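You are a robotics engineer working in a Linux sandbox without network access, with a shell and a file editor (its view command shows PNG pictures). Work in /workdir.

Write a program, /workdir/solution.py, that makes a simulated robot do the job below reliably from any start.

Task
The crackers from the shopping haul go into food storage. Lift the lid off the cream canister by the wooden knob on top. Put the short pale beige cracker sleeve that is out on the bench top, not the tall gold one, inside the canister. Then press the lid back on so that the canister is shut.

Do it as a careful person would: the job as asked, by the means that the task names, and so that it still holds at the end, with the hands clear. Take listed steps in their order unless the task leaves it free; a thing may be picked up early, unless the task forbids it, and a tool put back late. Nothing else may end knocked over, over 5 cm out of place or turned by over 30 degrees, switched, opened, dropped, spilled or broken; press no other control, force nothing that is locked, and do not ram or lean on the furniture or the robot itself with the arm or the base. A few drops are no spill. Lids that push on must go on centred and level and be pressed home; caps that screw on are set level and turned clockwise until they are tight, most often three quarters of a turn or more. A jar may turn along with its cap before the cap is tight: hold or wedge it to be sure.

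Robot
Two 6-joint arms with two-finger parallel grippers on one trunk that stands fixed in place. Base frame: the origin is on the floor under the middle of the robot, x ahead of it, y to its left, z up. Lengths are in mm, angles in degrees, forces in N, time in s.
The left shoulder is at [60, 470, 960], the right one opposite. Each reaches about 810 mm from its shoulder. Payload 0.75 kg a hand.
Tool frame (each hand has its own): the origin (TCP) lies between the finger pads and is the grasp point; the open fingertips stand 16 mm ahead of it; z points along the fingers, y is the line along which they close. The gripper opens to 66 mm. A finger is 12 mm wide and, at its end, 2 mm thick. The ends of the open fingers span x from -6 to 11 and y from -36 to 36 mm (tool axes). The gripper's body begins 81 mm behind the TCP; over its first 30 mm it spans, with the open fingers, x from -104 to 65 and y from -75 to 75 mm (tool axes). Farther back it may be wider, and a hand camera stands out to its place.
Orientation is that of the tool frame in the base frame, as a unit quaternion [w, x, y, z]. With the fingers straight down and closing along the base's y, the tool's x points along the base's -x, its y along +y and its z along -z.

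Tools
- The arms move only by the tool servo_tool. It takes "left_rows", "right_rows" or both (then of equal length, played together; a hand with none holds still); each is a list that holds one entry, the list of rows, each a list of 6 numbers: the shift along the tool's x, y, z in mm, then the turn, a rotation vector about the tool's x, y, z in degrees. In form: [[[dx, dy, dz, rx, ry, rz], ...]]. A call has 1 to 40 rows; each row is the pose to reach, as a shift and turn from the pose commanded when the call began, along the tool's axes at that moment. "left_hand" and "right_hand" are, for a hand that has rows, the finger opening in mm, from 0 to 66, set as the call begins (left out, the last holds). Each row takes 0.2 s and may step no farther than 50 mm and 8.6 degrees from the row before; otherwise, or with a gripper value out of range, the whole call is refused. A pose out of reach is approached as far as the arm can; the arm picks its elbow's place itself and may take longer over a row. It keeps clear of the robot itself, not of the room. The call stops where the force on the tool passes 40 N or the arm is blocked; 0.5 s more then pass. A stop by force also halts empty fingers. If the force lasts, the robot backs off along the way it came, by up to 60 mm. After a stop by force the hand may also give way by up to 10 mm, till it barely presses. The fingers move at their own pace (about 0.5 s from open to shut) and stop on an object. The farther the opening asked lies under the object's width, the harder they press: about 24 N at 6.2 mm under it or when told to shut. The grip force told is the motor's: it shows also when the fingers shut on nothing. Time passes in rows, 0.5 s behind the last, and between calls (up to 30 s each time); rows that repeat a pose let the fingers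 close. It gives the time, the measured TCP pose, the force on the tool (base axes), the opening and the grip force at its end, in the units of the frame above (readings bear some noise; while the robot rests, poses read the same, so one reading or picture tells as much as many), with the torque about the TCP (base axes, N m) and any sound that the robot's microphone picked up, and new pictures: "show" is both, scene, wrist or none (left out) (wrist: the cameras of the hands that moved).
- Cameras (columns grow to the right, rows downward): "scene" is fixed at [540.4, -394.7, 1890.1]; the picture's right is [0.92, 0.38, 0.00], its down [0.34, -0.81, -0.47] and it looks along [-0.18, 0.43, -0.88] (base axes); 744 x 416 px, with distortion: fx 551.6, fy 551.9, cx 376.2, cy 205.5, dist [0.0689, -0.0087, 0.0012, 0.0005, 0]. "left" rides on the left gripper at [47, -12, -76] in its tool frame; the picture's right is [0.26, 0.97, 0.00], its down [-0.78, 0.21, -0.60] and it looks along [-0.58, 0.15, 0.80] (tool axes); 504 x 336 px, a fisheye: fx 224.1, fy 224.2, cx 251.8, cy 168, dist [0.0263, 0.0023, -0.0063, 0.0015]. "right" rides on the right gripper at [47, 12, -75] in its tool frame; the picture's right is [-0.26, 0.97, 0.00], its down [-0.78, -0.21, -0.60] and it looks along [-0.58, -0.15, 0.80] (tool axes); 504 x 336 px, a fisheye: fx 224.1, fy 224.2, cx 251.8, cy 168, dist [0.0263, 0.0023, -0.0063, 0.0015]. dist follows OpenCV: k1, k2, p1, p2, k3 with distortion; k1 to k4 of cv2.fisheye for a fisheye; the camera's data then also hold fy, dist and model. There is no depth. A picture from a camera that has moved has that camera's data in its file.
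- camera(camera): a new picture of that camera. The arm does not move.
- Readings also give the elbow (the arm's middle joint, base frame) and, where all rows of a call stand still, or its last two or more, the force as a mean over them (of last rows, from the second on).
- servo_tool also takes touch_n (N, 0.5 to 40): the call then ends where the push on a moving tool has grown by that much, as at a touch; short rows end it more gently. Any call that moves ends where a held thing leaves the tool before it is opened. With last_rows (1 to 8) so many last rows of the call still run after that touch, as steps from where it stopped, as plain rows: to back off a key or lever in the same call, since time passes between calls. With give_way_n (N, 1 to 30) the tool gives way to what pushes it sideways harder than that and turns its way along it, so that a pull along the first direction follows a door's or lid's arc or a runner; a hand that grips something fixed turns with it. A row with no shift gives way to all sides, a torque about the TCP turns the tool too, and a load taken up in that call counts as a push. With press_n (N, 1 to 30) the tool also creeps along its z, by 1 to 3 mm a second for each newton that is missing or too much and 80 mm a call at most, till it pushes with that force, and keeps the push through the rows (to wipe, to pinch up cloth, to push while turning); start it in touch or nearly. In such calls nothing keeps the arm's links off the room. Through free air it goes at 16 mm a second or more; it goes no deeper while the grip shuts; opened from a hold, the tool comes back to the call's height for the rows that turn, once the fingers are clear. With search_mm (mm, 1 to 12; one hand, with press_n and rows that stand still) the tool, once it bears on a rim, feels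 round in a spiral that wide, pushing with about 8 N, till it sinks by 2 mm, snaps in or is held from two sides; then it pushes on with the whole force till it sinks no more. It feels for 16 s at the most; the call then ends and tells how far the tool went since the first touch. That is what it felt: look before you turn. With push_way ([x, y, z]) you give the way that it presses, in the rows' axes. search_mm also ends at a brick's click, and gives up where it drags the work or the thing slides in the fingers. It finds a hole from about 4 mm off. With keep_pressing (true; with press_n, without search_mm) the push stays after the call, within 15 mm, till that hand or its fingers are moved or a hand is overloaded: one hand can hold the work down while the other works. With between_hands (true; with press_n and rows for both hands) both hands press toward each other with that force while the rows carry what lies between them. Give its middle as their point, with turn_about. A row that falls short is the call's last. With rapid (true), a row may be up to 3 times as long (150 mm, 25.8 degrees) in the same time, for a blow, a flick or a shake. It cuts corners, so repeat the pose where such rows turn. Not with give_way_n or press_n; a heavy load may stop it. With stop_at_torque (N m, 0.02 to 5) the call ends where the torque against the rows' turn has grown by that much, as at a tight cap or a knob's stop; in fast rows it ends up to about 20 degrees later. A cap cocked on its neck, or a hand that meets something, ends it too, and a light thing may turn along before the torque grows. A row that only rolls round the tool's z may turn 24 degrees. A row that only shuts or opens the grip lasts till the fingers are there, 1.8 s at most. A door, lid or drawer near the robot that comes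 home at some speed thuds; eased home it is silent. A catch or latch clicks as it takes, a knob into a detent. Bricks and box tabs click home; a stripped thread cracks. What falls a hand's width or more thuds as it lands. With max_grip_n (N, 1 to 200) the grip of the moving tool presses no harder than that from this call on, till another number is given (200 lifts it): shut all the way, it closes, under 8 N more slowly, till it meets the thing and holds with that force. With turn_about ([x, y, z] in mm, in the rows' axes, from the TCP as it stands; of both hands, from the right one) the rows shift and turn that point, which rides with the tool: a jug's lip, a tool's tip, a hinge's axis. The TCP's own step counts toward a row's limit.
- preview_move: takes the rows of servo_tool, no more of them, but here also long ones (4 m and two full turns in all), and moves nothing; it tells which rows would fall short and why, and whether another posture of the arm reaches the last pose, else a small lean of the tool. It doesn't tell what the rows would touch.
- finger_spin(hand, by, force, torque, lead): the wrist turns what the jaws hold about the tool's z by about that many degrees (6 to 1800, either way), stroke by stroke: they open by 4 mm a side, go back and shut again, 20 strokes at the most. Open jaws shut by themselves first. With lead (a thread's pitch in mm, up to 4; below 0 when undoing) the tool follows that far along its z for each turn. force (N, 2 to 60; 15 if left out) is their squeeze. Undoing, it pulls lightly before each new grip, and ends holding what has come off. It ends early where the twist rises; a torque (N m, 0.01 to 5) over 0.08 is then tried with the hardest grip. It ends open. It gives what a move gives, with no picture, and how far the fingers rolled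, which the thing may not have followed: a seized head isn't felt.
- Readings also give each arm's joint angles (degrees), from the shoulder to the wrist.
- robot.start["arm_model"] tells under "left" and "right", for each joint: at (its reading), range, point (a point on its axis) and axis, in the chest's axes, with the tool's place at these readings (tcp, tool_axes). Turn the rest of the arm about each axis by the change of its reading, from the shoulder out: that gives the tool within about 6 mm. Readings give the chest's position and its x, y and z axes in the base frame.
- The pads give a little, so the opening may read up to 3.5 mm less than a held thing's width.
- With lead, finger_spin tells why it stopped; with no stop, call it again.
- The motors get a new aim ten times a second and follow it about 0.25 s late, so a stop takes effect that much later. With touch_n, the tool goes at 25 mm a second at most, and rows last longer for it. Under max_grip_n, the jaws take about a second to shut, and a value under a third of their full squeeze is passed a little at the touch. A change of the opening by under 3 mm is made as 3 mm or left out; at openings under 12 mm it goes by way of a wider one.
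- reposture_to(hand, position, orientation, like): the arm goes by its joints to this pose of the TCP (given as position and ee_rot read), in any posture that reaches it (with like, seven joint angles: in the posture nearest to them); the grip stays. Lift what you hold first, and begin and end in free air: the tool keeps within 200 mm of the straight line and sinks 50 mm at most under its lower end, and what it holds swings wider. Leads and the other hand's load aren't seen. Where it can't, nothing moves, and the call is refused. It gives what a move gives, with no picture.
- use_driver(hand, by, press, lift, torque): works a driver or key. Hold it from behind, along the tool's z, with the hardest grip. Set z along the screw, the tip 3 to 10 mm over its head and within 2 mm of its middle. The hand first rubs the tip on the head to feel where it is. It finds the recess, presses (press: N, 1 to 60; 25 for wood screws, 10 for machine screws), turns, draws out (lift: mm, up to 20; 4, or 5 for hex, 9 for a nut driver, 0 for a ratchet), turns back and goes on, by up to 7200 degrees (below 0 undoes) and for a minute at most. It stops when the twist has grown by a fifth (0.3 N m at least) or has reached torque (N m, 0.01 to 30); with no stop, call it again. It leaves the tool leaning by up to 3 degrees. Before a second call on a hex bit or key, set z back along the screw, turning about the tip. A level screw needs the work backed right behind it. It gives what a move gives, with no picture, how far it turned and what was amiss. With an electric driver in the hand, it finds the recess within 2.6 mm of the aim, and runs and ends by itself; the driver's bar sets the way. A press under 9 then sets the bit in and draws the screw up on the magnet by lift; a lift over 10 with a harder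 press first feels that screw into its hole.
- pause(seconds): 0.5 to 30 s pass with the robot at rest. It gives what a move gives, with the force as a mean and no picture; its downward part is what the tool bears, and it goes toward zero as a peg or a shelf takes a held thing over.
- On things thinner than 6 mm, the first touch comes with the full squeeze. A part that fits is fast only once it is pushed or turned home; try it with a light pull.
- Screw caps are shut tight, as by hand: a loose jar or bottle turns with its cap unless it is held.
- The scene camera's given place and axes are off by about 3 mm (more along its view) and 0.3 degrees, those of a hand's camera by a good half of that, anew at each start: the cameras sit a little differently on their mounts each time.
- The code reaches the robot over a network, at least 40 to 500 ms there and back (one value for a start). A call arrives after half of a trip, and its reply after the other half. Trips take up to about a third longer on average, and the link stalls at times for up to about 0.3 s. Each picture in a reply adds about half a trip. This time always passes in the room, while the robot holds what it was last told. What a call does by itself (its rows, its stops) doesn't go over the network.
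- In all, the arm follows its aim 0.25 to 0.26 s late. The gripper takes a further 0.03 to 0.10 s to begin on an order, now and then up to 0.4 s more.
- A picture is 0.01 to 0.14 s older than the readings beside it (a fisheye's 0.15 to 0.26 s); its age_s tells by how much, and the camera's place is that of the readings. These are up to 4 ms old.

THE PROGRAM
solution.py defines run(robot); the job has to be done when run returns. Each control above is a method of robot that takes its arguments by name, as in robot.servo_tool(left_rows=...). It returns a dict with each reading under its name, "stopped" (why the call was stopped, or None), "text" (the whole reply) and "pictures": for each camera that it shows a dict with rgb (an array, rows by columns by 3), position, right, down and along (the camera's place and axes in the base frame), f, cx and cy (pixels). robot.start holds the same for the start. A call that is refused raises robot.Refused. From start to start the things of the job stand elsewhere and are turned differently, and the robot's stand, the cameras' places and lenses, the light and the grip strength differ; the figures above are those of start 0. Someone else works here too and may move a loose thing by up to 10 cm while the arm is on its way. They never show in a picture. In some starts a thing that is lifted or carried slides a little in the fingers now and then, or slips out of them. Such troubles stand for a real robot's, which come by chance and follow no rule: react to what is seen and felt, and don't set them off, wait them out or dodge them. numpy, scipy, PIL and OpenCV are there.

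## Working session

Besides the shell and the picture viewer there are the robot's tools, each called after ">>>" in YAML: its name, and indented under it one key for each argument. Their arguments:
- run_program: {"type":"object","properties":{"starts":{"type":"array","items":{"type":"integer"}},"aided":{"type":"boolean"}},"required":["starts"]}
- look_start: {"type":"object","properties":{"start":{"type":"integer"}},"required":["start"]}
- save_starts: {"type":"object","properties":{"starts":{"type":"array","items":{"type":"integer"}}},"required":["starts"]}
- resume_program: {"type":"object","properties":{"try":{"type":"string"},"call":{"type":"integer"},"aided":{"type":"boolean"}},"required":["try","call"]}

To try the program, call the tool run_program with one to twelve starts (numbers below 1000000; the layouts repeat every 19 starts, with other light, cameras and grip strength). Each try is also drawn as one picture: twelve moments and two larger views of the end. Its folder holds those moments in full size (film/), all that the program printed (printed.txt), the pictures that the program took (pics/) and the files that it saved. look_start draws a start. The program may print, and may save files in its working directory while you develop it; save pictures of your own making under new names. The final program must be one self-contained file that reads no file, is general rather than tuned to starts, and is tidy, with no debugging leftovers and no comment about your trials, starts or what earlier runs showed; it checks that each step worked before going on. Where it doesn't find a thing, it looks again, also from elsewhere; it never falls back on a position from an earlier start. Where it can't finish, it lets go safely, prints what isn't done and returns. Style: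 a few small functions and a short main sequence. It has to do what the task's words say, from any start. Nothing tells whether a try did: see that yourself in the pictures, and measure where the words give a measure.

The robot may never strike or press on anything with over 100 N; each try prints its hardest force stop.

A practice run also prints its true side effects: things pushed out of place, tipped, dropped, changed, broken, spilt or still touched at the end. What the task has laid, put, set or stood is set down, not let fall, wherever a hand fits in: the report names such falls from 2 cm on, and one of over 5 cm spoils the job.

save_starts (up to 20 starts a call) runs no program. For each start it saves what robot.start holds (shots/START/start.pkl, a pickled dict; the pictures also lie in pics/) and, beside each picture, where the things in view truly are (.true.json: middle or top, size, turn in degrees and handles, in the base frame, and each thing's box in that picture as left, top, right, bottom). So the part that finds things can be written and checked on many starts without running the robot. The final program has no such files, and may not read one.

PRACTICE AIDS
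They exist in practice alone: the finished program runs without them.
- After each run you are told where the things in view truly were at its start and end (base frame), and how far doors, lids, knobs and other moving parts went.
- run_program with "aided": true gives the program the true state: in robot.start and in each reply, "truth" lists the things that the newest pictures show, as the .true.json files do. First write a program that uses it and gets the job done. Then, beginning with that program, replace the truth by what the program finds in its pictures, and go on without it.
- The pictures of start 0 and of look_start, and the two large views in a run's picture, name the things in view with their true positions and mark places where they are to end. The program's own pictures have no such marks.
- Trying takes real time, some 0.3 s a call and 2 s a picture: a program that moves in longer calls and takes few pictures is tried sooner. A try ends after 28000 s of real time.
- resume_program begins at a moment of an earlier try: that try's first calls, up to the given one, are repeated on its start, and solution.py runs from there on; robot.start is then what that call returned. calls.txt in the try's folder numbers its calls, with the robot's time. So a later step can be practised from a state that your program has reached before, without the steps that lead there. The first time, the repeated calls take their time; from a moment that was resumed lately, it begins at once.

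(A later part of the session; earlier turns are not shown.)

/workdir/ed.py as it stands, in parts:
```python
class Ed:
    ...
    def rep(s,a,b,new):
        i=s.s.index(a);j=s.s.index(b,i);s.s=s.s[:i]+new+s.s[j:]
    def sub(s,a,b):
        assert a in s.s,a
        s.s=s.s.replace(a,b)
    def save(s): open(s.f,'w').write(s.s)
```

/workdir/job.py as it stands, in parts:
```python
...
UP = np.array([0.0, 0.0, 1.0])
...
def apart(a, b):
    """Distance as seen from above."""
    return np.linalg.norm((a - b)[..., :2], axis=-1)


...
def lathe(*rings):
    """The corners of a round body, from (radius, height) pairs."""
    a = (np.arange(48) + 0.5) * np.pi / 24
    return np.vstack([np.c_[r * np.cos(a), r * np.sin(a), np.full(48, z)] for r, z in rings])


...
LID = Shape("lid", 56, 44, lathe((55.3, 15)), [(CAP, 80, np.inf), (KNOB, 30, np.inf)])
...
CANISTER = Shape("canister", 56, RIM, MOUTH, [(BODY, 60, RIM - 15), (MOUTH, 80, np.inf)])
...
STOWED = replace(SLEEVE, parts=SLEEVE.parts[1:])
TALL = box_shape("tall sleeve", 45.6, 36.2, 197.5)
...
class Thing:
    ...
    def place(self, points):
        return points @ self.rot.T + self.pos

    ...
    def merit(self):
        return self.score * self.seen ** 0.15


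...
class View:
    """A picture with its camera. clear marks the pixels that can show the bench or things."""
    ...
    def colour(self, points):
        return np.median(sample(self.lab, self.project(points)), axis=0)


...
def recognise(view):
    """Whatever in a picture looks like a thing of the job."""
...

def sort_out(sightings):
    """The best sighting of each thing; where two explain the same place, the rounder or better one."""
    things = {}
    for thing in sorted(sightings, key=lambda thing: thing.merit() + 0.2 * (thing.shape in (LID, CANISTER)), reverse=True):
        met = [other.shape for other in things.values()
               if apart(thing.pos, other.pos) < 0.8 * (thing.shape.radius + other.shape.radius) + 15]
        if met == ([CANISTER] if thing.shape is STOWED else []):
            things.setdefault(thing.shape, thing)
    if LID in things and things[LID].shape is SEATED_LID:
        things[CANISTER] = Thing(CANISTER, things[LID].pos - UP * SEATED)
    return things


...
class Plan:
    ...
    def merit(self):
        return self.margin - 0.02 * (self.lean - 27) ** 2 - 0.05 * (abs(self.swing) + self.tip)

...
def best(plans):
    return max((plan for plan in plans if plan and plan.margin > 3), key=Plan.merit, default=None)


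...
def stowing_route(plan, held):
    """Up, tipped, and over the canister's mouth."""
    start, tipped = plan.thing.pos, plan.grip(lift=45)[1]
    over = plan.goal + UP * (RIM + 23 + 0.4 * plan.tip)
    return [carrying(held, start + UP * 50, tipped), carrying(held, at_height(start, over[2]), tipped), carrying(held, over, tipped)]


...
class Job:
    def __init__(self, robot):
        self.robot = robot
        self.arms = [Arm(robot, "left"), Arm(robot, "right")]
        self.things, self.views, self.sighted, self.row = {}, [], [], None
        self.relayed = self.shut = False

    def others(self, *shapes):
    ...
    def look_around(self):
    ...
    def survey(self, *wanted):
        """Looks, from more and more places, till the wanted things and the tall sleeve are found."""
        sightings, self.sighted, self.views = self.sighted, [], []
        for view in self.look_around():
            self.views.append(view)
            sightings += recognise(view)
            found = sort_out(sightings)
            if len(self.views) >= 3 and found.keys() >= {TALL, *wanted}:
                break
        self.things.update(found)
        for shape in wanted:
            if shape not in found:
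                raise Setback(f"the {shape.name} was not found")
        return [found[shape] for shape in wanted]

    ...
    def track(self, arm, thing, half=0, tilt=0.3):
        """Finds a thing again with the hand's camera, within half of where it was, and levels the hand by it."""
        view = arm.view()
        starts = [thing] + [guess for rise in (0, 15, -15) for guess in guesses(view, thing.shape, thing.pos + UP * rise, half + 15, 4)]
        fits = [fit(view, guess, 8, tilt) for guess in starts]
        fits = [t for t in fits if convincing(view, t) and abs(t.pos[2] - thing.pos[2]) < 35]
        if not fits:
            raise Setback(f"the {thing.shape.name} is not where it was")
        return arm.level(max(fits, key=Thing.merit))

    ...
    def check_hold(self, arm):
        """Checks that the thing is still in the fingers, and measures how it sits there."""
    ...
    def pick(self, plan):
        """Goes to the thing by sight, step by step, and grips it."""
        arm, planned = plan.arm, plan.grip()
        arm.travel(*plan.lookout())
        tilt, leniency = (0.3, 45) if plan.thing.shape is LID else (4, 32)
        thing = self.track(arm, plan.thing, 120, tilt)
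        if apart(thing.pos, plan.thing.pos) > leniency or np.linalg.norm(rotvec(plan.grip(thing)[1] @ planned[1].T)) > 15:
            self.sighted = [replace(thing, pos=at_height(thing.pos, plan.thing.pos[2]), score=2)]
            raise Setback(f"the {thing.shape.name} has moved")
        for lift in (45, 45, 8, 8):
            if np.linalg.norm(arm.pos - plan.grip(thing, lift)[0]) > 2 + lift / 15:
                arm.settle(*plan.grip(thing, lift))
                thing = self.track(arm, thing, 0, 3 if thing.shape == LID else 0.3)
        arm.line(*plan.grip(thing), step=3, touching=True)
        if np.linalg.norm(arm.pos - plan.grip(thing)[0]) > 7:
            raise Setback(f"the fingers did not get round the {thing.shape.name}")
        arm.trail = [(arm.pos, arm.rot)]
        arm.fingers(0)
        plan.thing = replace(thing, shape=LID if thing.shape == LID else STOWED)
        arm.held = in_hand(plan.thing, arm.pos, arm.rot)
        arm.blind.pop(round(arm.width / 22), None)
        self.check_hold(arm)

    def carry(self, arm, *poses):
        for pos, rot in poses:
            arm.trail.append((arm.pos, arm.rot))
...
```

```bash
cd /workdir; cat t_surv.py; echo ------; cat t_surv2.py; echo -----; cat t_show.py; echo -----; cat ed.py; echo ----; cat spy.py; echo ----; cat summ.py; python t_surv2.py surv1.pkl
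```

```text
import sys,glob,pickle,re,numpy as np,os
from multiprocessing import Pool
import job as J
from job import *
def one(d):
    T=open(d+'/dev.txt').read().splitlines();L=pickle.load(open(d+'/log.pkl','rb'));ev=pickle.load(open(d+'/ev.pkl','rb'));out=[]
    for l in T:
        m=re.match(r'\s*(\d+) survey (\d)',l)
        if not m: continue
        i=int(m[1]);idx=[k for k in range(1,i+1) if L[k].get('pictures')][-int(m[2]):][:3]
        tr={n:np.array(re.split('[,/]',re.search(r'\|.* '+n+r' (\S+)',l)[1]),float) for n in ('lid','can','slv')}
        tall=[t for x in L[:i+1] for t in x.get('truth',[]) if t['name']=='butter cracker sleeve'][-1]['centre']
        S=[]
        for n,k in enumerate(idx):
            v=View(list(L[k]['pictures'].values())[0])
            if v.on_hand: v.clear=[e for e in ev if e[0]==k and e[1]=='view'][0][4].astype(np.float32)
            for t in recognise(v):
                S.append(([k for k,x in vars(J).items() if x is t.shape][0],n,t.pos,t.rot,t.score,t.seen))
        out.append((d[5:],i,tr,np.array(tall),S,idx))
    return out
if __name__=='__main__':
    ds=[d for p in sys.argv[2:] for d in sorted(glob.glob('runs/%s*'%p))]
    with Pool(2) as P: R=sum(P.map(one,ds),[])
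    pickle.dump(R,open(sys.argv[1],'wb'));print(len(R))
------
import pickle,sys,numpy as np,job as J,collections
from job import *
np.set_printoptions(precision=2,suppress=True,linewidth=200)
R=sum((pickle.load(open(f,'rb')) for f in sys.argv[1:]),[])
true=collections.defaultdict(list);false=collections.defaultdict(list);err=collections.defaultdict(list)
for d,i,tr,tall,S,idx in R:
    shut=tr['lid'][2]>990;inside=apart(tr['slv'][:3],tr['can'][:3])<40
    want={'SEATED_LID':tr['lid'] if shut else None,'LID':None if shut else tr['lid'],'CANISTER':None if shut else tr['can'],'SLEEVE':None if inside else tr['slv'],'STOWED':tr['slv'] if inside and not shut else None,'TALL':tall}
    things=[Thing(getattr(J,n),p,r,s,se) for n,v,p,r,s,se in S];F=sort_out(things)
    for n,w in want.items():
        sh=getattr(J,n);c=[t for t in things if t.shape is sh]
        g=[t.merit() for t in c if w is not None and apart(t.pos,w[:3])<35]
        if w is not None: true[n].append((max(g,default=0),d,i))
        others=[tr['lid'][:3],tr['can'][:3],tr['slv'][:3],tall]
        b=[t for t in c if (w is None or apart(t.pos,w[:3])>=35) and (n=='STOWED' and not shut and not inside or n in('SEATED_LID','LID','CANISTER') and not (shut and n=='CANISTER') or n in ('SLEEVE','TALL') and min(apart(t.pos,o) for o in others)>60)]
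        if b: t=max(b,key=Thing.merit);false[n].append((t.merit(),d,i,t.pos[:2].round()))
        if w is not None:
            if sh not in F or F[sh].shape is not sh or apart(F[sh].pos,w[:3])>35: print('WRONG',d,i,n)
            else: err[n].append(apart(F[sh].pos,w[:3]))
for n in true:
    print(n,'true',np.percentile([x[0] for x in true[n]],[0,5,50]),min(true[n])[1:],'err',np.percentile(err[n],[50,90,100]).round(),'false',len(false[n]),['%.2f %s %d %s'%x for x in sorted(false[n],key=lambda x:-x[0])[:3]])
-----
import pickle,sys,cv2,numpy as np,job as J
from job import *
from vis import sheet
R=sum((pickle.load(open(f,'rb')) for f in sys.argv[1].split(',')),[]);ims=[]
for a in sys.argv[2:]:
    d,i,name,x,y=a.split(':');r=[r for r in R if r[0]==d and r[1]==int(i)][0];L=pickle.load(open(f'runs/{d}/log.pkl','rb'))
    c=[s for s in r[4] if s[0]==name and apart(s[2],np.array([float(x),float(y),0]))<30];s=max(c,key=lambda s:s[4]*s[5]**.15)
    p=list(L[r[5][s[1]]]['pictures'].values())[0];v=View(p);t=Thing(getattr(J,name),s[2],s[3])
    uv=v.project(trace(v,t)[0]);c=uv.mean(0).astype(int);h=45
    im=cv2.copyMakeBorder(p['rgb'][:,:,::-1].copy(),h,h,h,h,0)[c[1]:c[1]+2*h,c[0]:c[0]+2*h];im=cv2.resize(im,None,fx=4,fy=4,interpolation=cv2.INTER_CUBIC)
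    for u in ((uv-c+h+.5)*4).astype(int): cv2.circle(im,tuple(u.tolist()),1,(0,0,255),-1)
    cv2.putText(im,f'{d[2:]} {i} {name} v{s[1]} {s[4]:.2f}',(2,14),0,.45,(255,0,0),1);ims.append(im)
sheet(ims,4,'view/a.png')
-----
class Ed:
    def __init__(s,f='job.py'): s.f=f;s.s=open(f).read()
    def rep(s,a,b,new):
        i=s.s.index(a);j=s.s.index(b,i);s.s=s.s[:i]+new+s.s[j:]
    def sub(s,a,b):
        assert a in s.s,a
        s.s=s.s.replace(a,b)
    def save(s): open(s.f,'w').write(s.s)
----
import pickle
class Spy:
    def __init__(s,r): s.r=r;s.start=r.start;s.log=[r.start];s.Refused=r.Refused
    def __getattr__(s,n):
        def f(**k):
            o=getattr(s.r,n)(**k);o['call']=n;o['args']=k;s.log.append(o);return o
        return f
    def save(s): pickle.dump(s.log,open('log.pkl','wb'))
    def truth(s,name):
        for l in s.log[::-1]:
            for t in l.get('truth',[]) or []:
                if t['name']==name and (name!='lid' or t['size'][0]>105 and t['size'][0]<118 and t['size'][2]>40): return t
----
import re,sys,glob,pickle,numpy as np
for d in sorted(glob.glob('runs/%s_*'%sys.argv[1])):
    T=open(d+'/dev.txt').read().splitlines();o=[]
    for l in T:
        m=re.search(r'PICK (\w)\w+ (\w+).*lean (\S+).*margin (\S+)',l)
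        if m: o.append('%s:%s %s m%.0f'%(m[1],m[2][:3],m[3],float(m[4])))
        if 'SETBACK' in l: o.append('!!'+re.sub('the .* arm was stopped.*left the tool','SLIP',l.split('SETBACK')[1].split('|')[0].strip())[:40]+'@'+l.split()[0])
        if 'STOP' in l and 'left the tool' not in l: o.append('STOP@'+l.split()[0])
        m=re.search(r'touch err.*w (\S+).*lid (\S+) can (\S+) slv (\S+)',l)
        if m:
            lid,can,slv=[np.array(re.split('[,/]',m[k]),int) for k in (2,3,4)]
            if 30<float(m[1])<50 and abs(slv-can)[:2].max()<45: o.append('drop %d'%(slv[2]-924))
            if float(m[1])<30 and abs(lid-can)[:2].max()<20: o.append('(%d,%d,%d/%d)'%(*(lid-can)[:2],lid[2]-1003,lid[3]))
    print(d[9:],'views',''.join(re.findall(r'survey (\d)',' '.join(T))),' '.join(o))
WRONG 023_start60 184 TALL
SEATED_LID true [0.82 0.84 0.95] ('023_start63', 153) err [ 4. 12. 19.] false 1 ['0.53 024_start69 121 [ 365. -128.]']
SLEEVE true [0.78 0.88 0.96] ('023_start58', 75) err [ 5. 12. 16.] false 52 ['0.88 024_start69 45 [393. 358.]', '0.88 024_start69 74 [394. 366.]', '0.87 024_start69 116 [397. 371.]']
TALL true [0.79 0.83 0.92] ('023_start61', 36) err [ 6. 12. 15.] false 21 ['0.75 023_start68 71 [378. 140.]', '0.72 023_start68 107 [377. 136.]', '0.71 023_start63 42 [412. 296.]']
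LID true [0.72 0.78 0.86] ('024_start69', 74) err [ 6. 17. 26.] false 16 ['0.68 023_start57 113 [ 541. -188.]', '0.67 024_start70 122 [ 535. -182.]', '0.67 024_start70 156 [ 535. -183.]']
CANISTER true [0.84 0.87 0.95] ('023_start61', 70) err [ 4. 11. 23.] false 1 ['0.74 023_start60 70 [ 585. -110.]']
STOWED true [0.9 0.9 1. ] ('023_start57', 113) err [ 4. 18. 26.] false 2 ['0.88 024_start69 45 [638. 100.]', '0.86 023_start67 36 [ 408. -147.]']
```

View /workdir/start0/pics/000_scene.png

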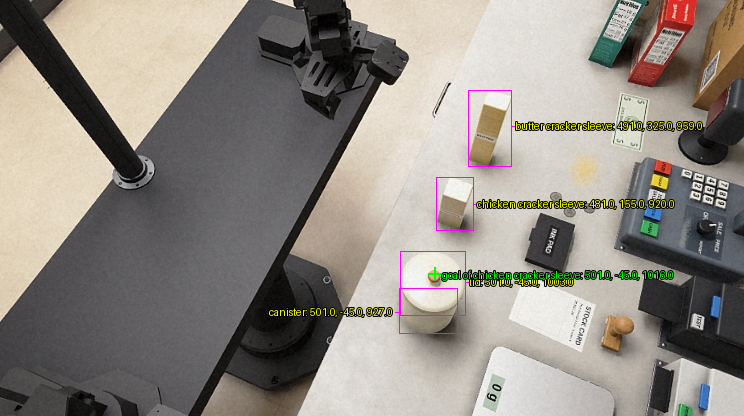

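```bash
cd /workdir; cat > t_surv3.py <<'E'
import pickle,sys,numpy as np,job as J,collections
from job import *
R=sum((pickle.load(open(f,'rb')) for f in sys.argv[1:]),[])
T=collections.defaultdict(collections.Counter);F=collections.defaultdict(collections.Counter)
for d,i,tr,tall,S,idx in R:
    shut=tr['lid'][2]>990;inside=apart(tr['slv'][:3],tr['can'][:3])<40
    want={'SEATED_LID':tr['lid'] if shut else None,'LID':None if shut else tr['lid'],'CANISTER':None if shut else tr['can'],'SLEEVE':None if inside else tr['slv'],'STOWED':tr['slv'] if inside and not shut else None,'TALL':tall}
    for n,w in want.items():
        c=[s for s in S if s[0]==n]
        if w is not None: T[n][''.join(sorted({str(s[1]) for s in c if apart(s[2],w[:3])<35}))]+=1
        b=[s for s in c if (w is None or apart(s[2],w[:3])>=35)]
        if b:
            k=max((''.join(sorted({str(o[1]) for o in c if apart(o[2],s[2])<30})) for s in b),key=len);F[n][k]+=1
for n in T: print(n,'true',dict(T[n]),'\n    false',dict(F[n]))
E
python t_surv3.py surv1.pkl
```

```text
SEATED_LID true {'01': 11, '012': 10, '0': 9, '02': 5} 
    false {'2': 1}
SLEEVE true {'01': 20, '012': 29, '0': 13, '02': 12} 
    false {'1': 35, '0': 39, '12': 1, '01': 3, '2': 10}
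TALL true {'01': 92, '0': 9, '012': 12, '1': 16} 
    false {'0': 31, '1': 4, '2': 12}
LID true {'01': 1, '0': 20, '02': 65, '2': 8} 
    false {'2': 14, '0': 2}
CANISTER true {'012': 53, '2': 3, '02': 12, '1': 1, '12': 5, '01': 20} 
    false {'1': 1}
STOWED true {'012': 25, '02': 4, '01': 9} 
    false {'2': 13, '0': 1}
```

```bash
cd /workdir; cp job.py job_v4.py; cat > e1.py <<'E'
from ed import Ed
e=Ed()
e.rep('def sort_out(sightings):','    if LID in things and','''def sort_out(looks, expected, refuted):
    """The best-backed sighting of each thing, from one list of sightings per picture; a place holds one thing."""
    def backing(thing):
        def among(things):
            return any(other.shape is thing.shape and apart(other.pos, thing.pos) < 35 for other in things)

        round_one = thing.shape in (LID, CANISTER)
        return thing.merit() + 0.2 * round_one + 0.1 * sum(map(among, looks + [expected])) - 0.4 * among(refuted)

    things = {}
    for thing in sorted(sum(looks, []), key=backing, reverse=True):
        met = [other.shape for other in things.values()
               if apart(thing.pos, other.pos) < 0.8 * (thing.shape.radius + other.shape.radius) + 15]
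        if met == ([CANISTER] if thing.shape is STOWED else []):
            things.setdefault(thing.shape, thing)
''')
e.save()
E
python e1.py
sed -i 's/F=sort_out(things)/F=sort_out([[t for t,s in zip(things,S) if s[1]==v] for v in range(3)],[],[])/' t_surv2.py; python t_surv2.py surv1.pkl | cut -c1-150
```

```text
WRONG 023_start61 154 TALL
SEATED_LID true [0.82 0.84 0.95] ('023_start63', 153) err [ 4. 12. 19.] false 1 ['0.53 024_start69 121 [ 365. -128.]']
SLEEVE true [0.78 0.88 0.96] ('023_start58', 75) err [ 5. 12. 16.] false 52 ['0.88 024_start69 45 [393. 358.]', '0.88 024_start69 74 [394. 366.]', '0.
TALL true [0.79 0.83 0.92] ('023_start61', 36) err [ 6. 12. 15.] false 21 ['0.75 023_start68 71 [378. 140.]', '0.72 023_start68 107 [377. 136.]', '0.7
LID true [0.72 0.78 0.86] ('024_start69', 74) err [ 6. 17. 26.] false 16 ['0.68 023_start57 113 [ 541. -188.]', '0.67 024_start70 122 [ 535. -182.]', 
CANISTER true [0.84 0.87 0.95] ('023_start61', 70) err [ 4. 11. 23.] false 1 ['0.74 023_start60 70 [ 585. -110.]']
STOWED true [0.9 0.9 1. ] ('023_start57', 113) err [ 4. 18. 26.] false 2 ['0.88 024_start69 45 [638. 100.]', '0.86 023_start67 36 [ 408. -147.]']
```

```bash
cd /workdir; python - <<'E'
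import pickle,numpy as np
np.set_printoptions(precision=2,suppress=True)
R=pickle.load(open('surv1.pkl','rb'))
for d,i,tr,tall,S,idx in R:
    if (d,i) in (('023_start61',154),('023_start60',184)):
        print(d,tr,tall)
        seen=set()
        for s in S:
            k=(s[0],s[1],tuple((s[2][:2]/20).round()))
            if k not in seen and s[0] in('TALL','SLEEVE'): print('  ',s[0],s[1],s[2][:2].round(),'%.2f %.2f'%(s[4],s[5]))
            seen.add(k)
E
```

```text
023_start60 {'lid': array([ 551.,  -91., 1003.,    0.]), 'can': array([551., -91., 927.,   0.]), 'slv': array([549., -86., 924.,   0.])} [541. 275. 959.]
   SLEEVE 0 [533. 276.] 0.90 0.94
   TALL 0 [540. 274.] 0.86 0.88
   SLEEVE 1 [676. 235.] 0.62 0.91
   TALL 1 [543. 283.] 0.83 1.00
   TALL 2 [531. 288.] 0.82 1.00
   TALL 2 [533. 294.] 0.77 1.00
023_start61 {'lid': array([ 399.,  -87., 1003.,    0.]), 'can': array([399., -87., 927.,   0.]), 'slv': array([407., -83., 924.,   0.])} [391. 275. 959.]
   SLEEVE 0 [398. 277.] 0.74 1.00
   TALL 0 [397. 277.] 0.80 1.00
   SLEEVE 1 [426. 264.] 0.70 1.00
   SLEEVE 1 [443. 259.] 0.72 0.91
```

```bash
cd /workdir; cat > t_surv4.py <<'E'
import pickle,sys,numpy as np,job as J,collections
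from job import *
np.set_printoptions(precision=1,suppress=True,linewidth=200)
R=sum((pickle.load(open(f,'rb')) for f in sys.argv[1:]),[])
D=collections.defaultdict(list);last=None
for d,i,tr,tall,S,idx in R:
    if d!=last: L=pickle.load(open(f'runs/{d}/log.pkl','rb'));last=d
    V=[View(list(L[k]['pictures'].values())[0]) for k in idx];best={}
    for n,v,p,r,s,se in S:
        if n not in('SLEEVE','TALL'): continue
        w='slv' if apart(p,tr['slv'][:3])<35 else 'tall' if apart(p,tall)<35 else 'nearslv' if apart(p,tr['slv'][:3])<160 and apart(p,tr['slv'][:3])<apart(p,tall) else 'neartall' if apart(p,tall)<160 else 'else'
        t=Thing(getattr(J,n),p,r,s,se)
        if (n,w,v) not in best or best[n,w,v].merit()<t.merit(): best[n,w,v]=t
    for (n,w,v),thing in best.items():
        view=V[v]
        def yellow(points):
            light,_,b=view.colour(points);return 100*b/(light+16)
        eye=(view.eye-thing.pos)@thing.rot
        way=np.eye(3)[np.abs(eye[:2]).argmax()]*np.sign(eye)
        face=lathe((5,0))[::6]*(1-np.abs(way))+way*thing.shape.top.max(0)
        f=np.vstack([face+UP*z for z in (25,40,55,70,85,100)])
        D[n,w,v].append((thing.merit()*100,yellow(thing.place(f))-yellow(thing.place(lathe((70,0)))),100*(eye@way-face[0]@way)/eye[2]))
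for k in sorted(D):
    a=np.array(D[k]);print(k,len(a),'merit',np.percentile(a[:,0],[0,50,100]),'yellow',np.percentile(a[:,1],[0,10,50,90,100]),'slant',a[:,2].min().round())
E
python t_surv4.py surv1.pkl
```

```text
('SLEEVE', 'else', 0) 1 merit [71.1 71.1 71.1] yellow [9.3 9.3 9.3 9.3 9.3] slant 35.0
('SLEEVE', 'else', 1) 1 merit [68.1 68.1 68.1] yellow [8.3 8.3 8.3 8.3 8.3] slant 9.0
('SLEEVE', 'else', 2) 1 merit [66.3 66.3 66.3] yellow [-0.3 -0.3 -0.3 -0.3 -0.3] slant 7.0
('SLEEVE', 'nearslv', 0) 1 merit [71.7 71.7 71.7] yellow [9.6 9.6 9.6 9.6 9.6] slant 35.0
('SLEEVE', 'nearslv', 1) 3 merit [68.5 68.5 70. ] yellow [ 9.5 10.1 12.9 13.5 13.7] slant 71.0
('SLEEVE', 'nearslv', 2) 16 merit [69.1 76.8 83.8] yellow [-2.6 -2.4 12.9 18.  18.1] slant 84.0
('SLEEVE', 'neartall', 1) 51 merit [59.2 69.5 79.3] yellow [ 7.3 11.8 26.5 28.5 28.8] slant -0.0
('SLEEVE', 'neartall', 2) 20 merit [68.5 77.7 87.7] yellow [ 3.8 17.8 33.5 36.4 36.8] slant 163.0
('SLEEVE', 'slv', 0) 83 merit [ 71.5  96.2 100. ] yellow [ 1.   3.6  8.5 14.2 19.3] slant -1.0
('SLEEVE', 'slv', 1) 49 merit [66.9 87.7 90. ] yellow [-0.1  4.9 14.2 16.7 17.3] slant 51.0
('SLEEVE', 'slv', 2) 44 merit [63.3 81.6 89.2] yellow [-5.8  8.6 17.5 19.5 21.1] slant 63.0
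('SLEEVE', 'tall', 0) 35 merit [71.5 86.6 92.5] yellow [14.6 14.7 21.1 22.3 22.9] slant 8.0
('SLEEVE', 'tall', 1) 12 merit [59.6 68.6 79.9] yellow [ 4.9  8.6 18.8 24.7 25.4] slant 31.0
('TALL', 'else', 1) 2 merit [58.3 58.8 59.3] yellow [0.2 0.5 1.4 2.4 2.6] slant 51.0
('TALL', 'else', 2) 5 merit [60.2 63.3 65.4] yellow [-5.1 -3.   2.1  2.5  2.7] slant 10.0
('TALL', 'nearslv', 2) 1 merit [59.8 59.8 59.8] yellow [1.7 1.7 1.7 1.7 1.7] slant 57.0
('TALL', 'neartall', 1) 3 merit [59.1 61.5 62. ] yellow [ 0.2  1.9  8.4 15.8 17.7] slant 48.0
('TALL', 'neartall', 2) 15 merit [61.9 69.8 76.2] yellow [22.6 22.8 25.9 33.5 34.9] slant 130.0
('TALL', 'slv', 0) 31 merit [70.6 77.  96.2] yellow [-0.6 -0.2  3.8 16.2 17. ] slant -1.0
('TALL', 'tall', 0) 113 merit [ 79.2  92.3 100. ] yellow [ 7.9  9.4 25.7 29.2 31.8] slant 7.0
('TALL', 'tall', 1) 120 merit [60.  84.6 89.2] yellow [ 3.9  6.4 19.3 27.2 29.5] slant 23.0
('TALL', 'tall', 2) 12 merit [69.2 76.2 82.3] yellow [30.7 30.7 31.2 31.7 31.8] slant 159.0
```

```bash
cd /workdir; cat > t_surv5.py <<'E'
import pickle,sys,numpy as np,job as J,collections,os
from job import *
R=sum((pickle.load(open(f,'rb')) for f in sys.argv[1:]),[])
if not os.path.exists('eyes.pkl'):
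    E={};last=None
    for d,i,tr,tall,S,idx in R:
        if d!=last: L=pickle.load(open(f'runs/{d}/log.pkl','rb'));last=d
        E[d,i]=[np.array(list(L[k]['pictures'].values())[0]['position']) for k in idx]
    pickle.dump(E,open('eyes.pkl','wb'))
E=pickle.load(open('eyes.pkl','rb'))
def sort2(looks,mode,ray,base=0.55):
    def backing(thing):
        def b(things): return max((o.merit() for o in things if o.shape is thing.shape and apart(o.pos,thing.pos)<35),default=0)
        r=0.2*(thing.shape in (LID,CANISTER))
        if mode==0: return thing.merit()+r
        if mode==1: return thing.merit()+r+0.1*sum(b(l)>0 for l in looks)
        return thing.merit()*0.1+r+sum(max(b(l)-base,0) for l in looks)
    def way(o,t):
        if not ray: return False
        p=np.linspace(t.pos+UP*t.shape.height,t.eye,100)
        return ((apart(p,o.pos)<o.shape.radius)&(p[:,2]<o.pos[2]+o.shape.height+10)).any()
    things={}
    for thing in sorted(sum(looks,[]),key=backing,reverse=True):
        if thing.shape in things: continue
        met=[o.shape for o in things.values() if apart(thing.pos,o.pos)<0.8*(thing.shape.radius+o.shape.radius)+15 or way(o,thing)]
        if met==([CANISTER] if thing.shape is STOWED else []): things[thing.shape]=thing
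    return things
for sig,drop,N in ((0,0,1),(0.05,0.0,6),(0.05,0.1,6)):
  for mode,ray,base in ((0,0,0),(1,0,0),(1,1,0),(2,0,.55),(2,1,.55),(2,1,.45),(2,1,.62)):
    rng=np.random.default_rng(0);W=collections.Counter()
    for d,i,tr,tall,S,idx in R:
        shut=tr['lid'][2]>990;inside=apart(tr['slv'][:3],tr['can'][:3])<40
        want={'SEATED_LID':tr['lid'] if shut else None,'LID':None if shut else tr['lid'],'CANISTER':None if shut else tr['can'],'SLEEVE':None if inside else tr['slv'],'STOWED':tr['slv'] if inside and not shut else None,'TALL':tall}
        U={}
        for s in S:
            k=(s[0],s[1],tuple((s[2][:2]/25).round()))
            if k not in U or U[k][4]*U[k][5]**.15<s[4]*s[5]**.15: U[k]=s
        for _ in range(N):
            nz=collections.defaultdict(lambda:(rng.normal()*sig,rng.random()<drop));looks=[[],[],[]]
            for n,v,p,r,s,se in U.values():
                a,b=nz[n,v,tuple((p[:2]/100).round())]
                if not b: t=Thing(getattr(J,n),p,r,s+a,se);t.eye=E[d,i][v];looks[v].append(t)
            F=sort2(looks,mode,ray,base)
            for n,w in want.items():
                sh=getattr(J,n)
                if w is not None and sh in F and (F[sh].shape is not sh or apart(F[sh].pos,w[:3])>35): W[n]+=1
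                elif w is not None and sh not in F: W['miss']+=1
    print(sig,drop,mode,ray,base,dict(W),flush=True)
E
python t_surv5.py surv1.pkl
```

```text
0 0 0 0 0 {'miss': 1}
0 0 1 0 0 {'miss': 1}
0 0 1 1 0 {'miss': 1}
0 0 2 0 0.55 {'miss': 1}
0 0 2 1 0.55 {'miss': 1}
0 0 2 1 0.45 {'miss': 1}
0 0 2 1 0.62 {'miss': 1}
0.05 0.0 0 0 0 {'SLEEVE': 15, 'miss': 12, 'TALL': 9, 'STOWED': 3, 'LID': 2}
0.05 0.0 1 0 0 {'SLEEVE': 5, 'miss': 4, 'LID': 2}
0.05 0.0 1 1 0 {'SLEEVE': 4, 'miss': 4, 'LID': 2}
0.05 0.0 2 0 0.55 {'miss': 23, 'STOWED': 28, 'SLEEVE': 3, 'LID': 2}
0.05 0.0 2 1 0.55 {'miss': 35, 'STOWED': 16, 'SLEEVE': 2, 'LID': 2}
0.05 0.0 2 1 0.45 {'miss': 36, 'STOWED': 16, 'SLEEVE': 4, 'TALL': 2, 'LID': 2}
0.05 0.0 2 1 0.62 {'miss': 34, 'STOWED': 16, 'SLEEVE': 2, 'LID': 2}
0.05 0.1 0 0 0 {'miss': 70, 'LID': 8, 'SLEEVE': 24, 'TALL': 18, 'STOWED': 5}
0.05 0.1 1 0 0 {'miss': 63, 'LID': 8, 'SLEEVE': 14, 'TALL': 10, 'STOWED': 3}
0.05 0.1 1 1 0 {'miss': 65, 'LID': 8, 'SLEEVE': 9, 'TALL': 10, 'STOWED': 2}
0.05 0.1 2 0 0.55 {'miss': 91, 'LID': 8, 'SLEEVE': 14, 'STOWED': 44, 'TALL': 10}
0.05 0.1 2 1 0.55 {'miss': 110, 'LID': 8, 'SLEEVE': 9, 'STOWED': 26, 'TALL': 10}
0.05 0.1 2 1 0.45 {'miss': 113, 'LID': 8, 'SLEEVE': 10, 'STOWED': 26, 'TALL': 11}
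0.05 0.1 2 1 0.62 {'miss': 104, 'LID': 8, 'SLEEVE': 9, 'STOWED': 25, 'TALL': 10}
```

```bash
cd /workdir; cat > e1.py <<'E'
from ed import Ed
e=Ed()
e.sub('''        self.things, self.views, self.sighted, self.row = {}, [], [], None
        self.relayed = self.shut = False
''','''        self.things, self.views, self.row = {}, [], None
        self.sighted, self.missed = [], []      # what close looks have found, or not, since the last survey
        self.relayed = self.offered = self.shut = False
''')
e.rep('        sightings, self.sighted, self.views = self.sighted, [], []','        self.things.update(found)','''        looks, self.views = [self.sighted], []
        for view in self.look_around():
            self.views.append(view)
            looks.append([thing for thing in recognise(view) if self.offered or thing.shape is not STOWED])
            found = sort_out(looks, self.things.values(), self.missed)
            if len(self.views) >= 3 and found.keys() >= {TALL, *wanted}:
                break
        self.sighted, self.missed = [], []
''')
e.sub('''        if not fits:
            raise''','''        if not fits:
            self.missed += [thing] * (half > 0)
            raise''')
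e.sub('''        self.check_hold(arm)
        self.carry(arm, stowing_route(plan, arm.held)[2])
''','''        self.check_hold(arm)
        self.offered = True
        self.carry(arm, stowing_route(plan, arm.held)[2])
''')
e.sub('def sort_out(looks, expected, refuted)','def sort_out(looks, expected, missed)')
e.sub('among(refuted)','among(missed)')
e.save()
E
python e1.py; python -c "import job"
```

```text
(no output)
```

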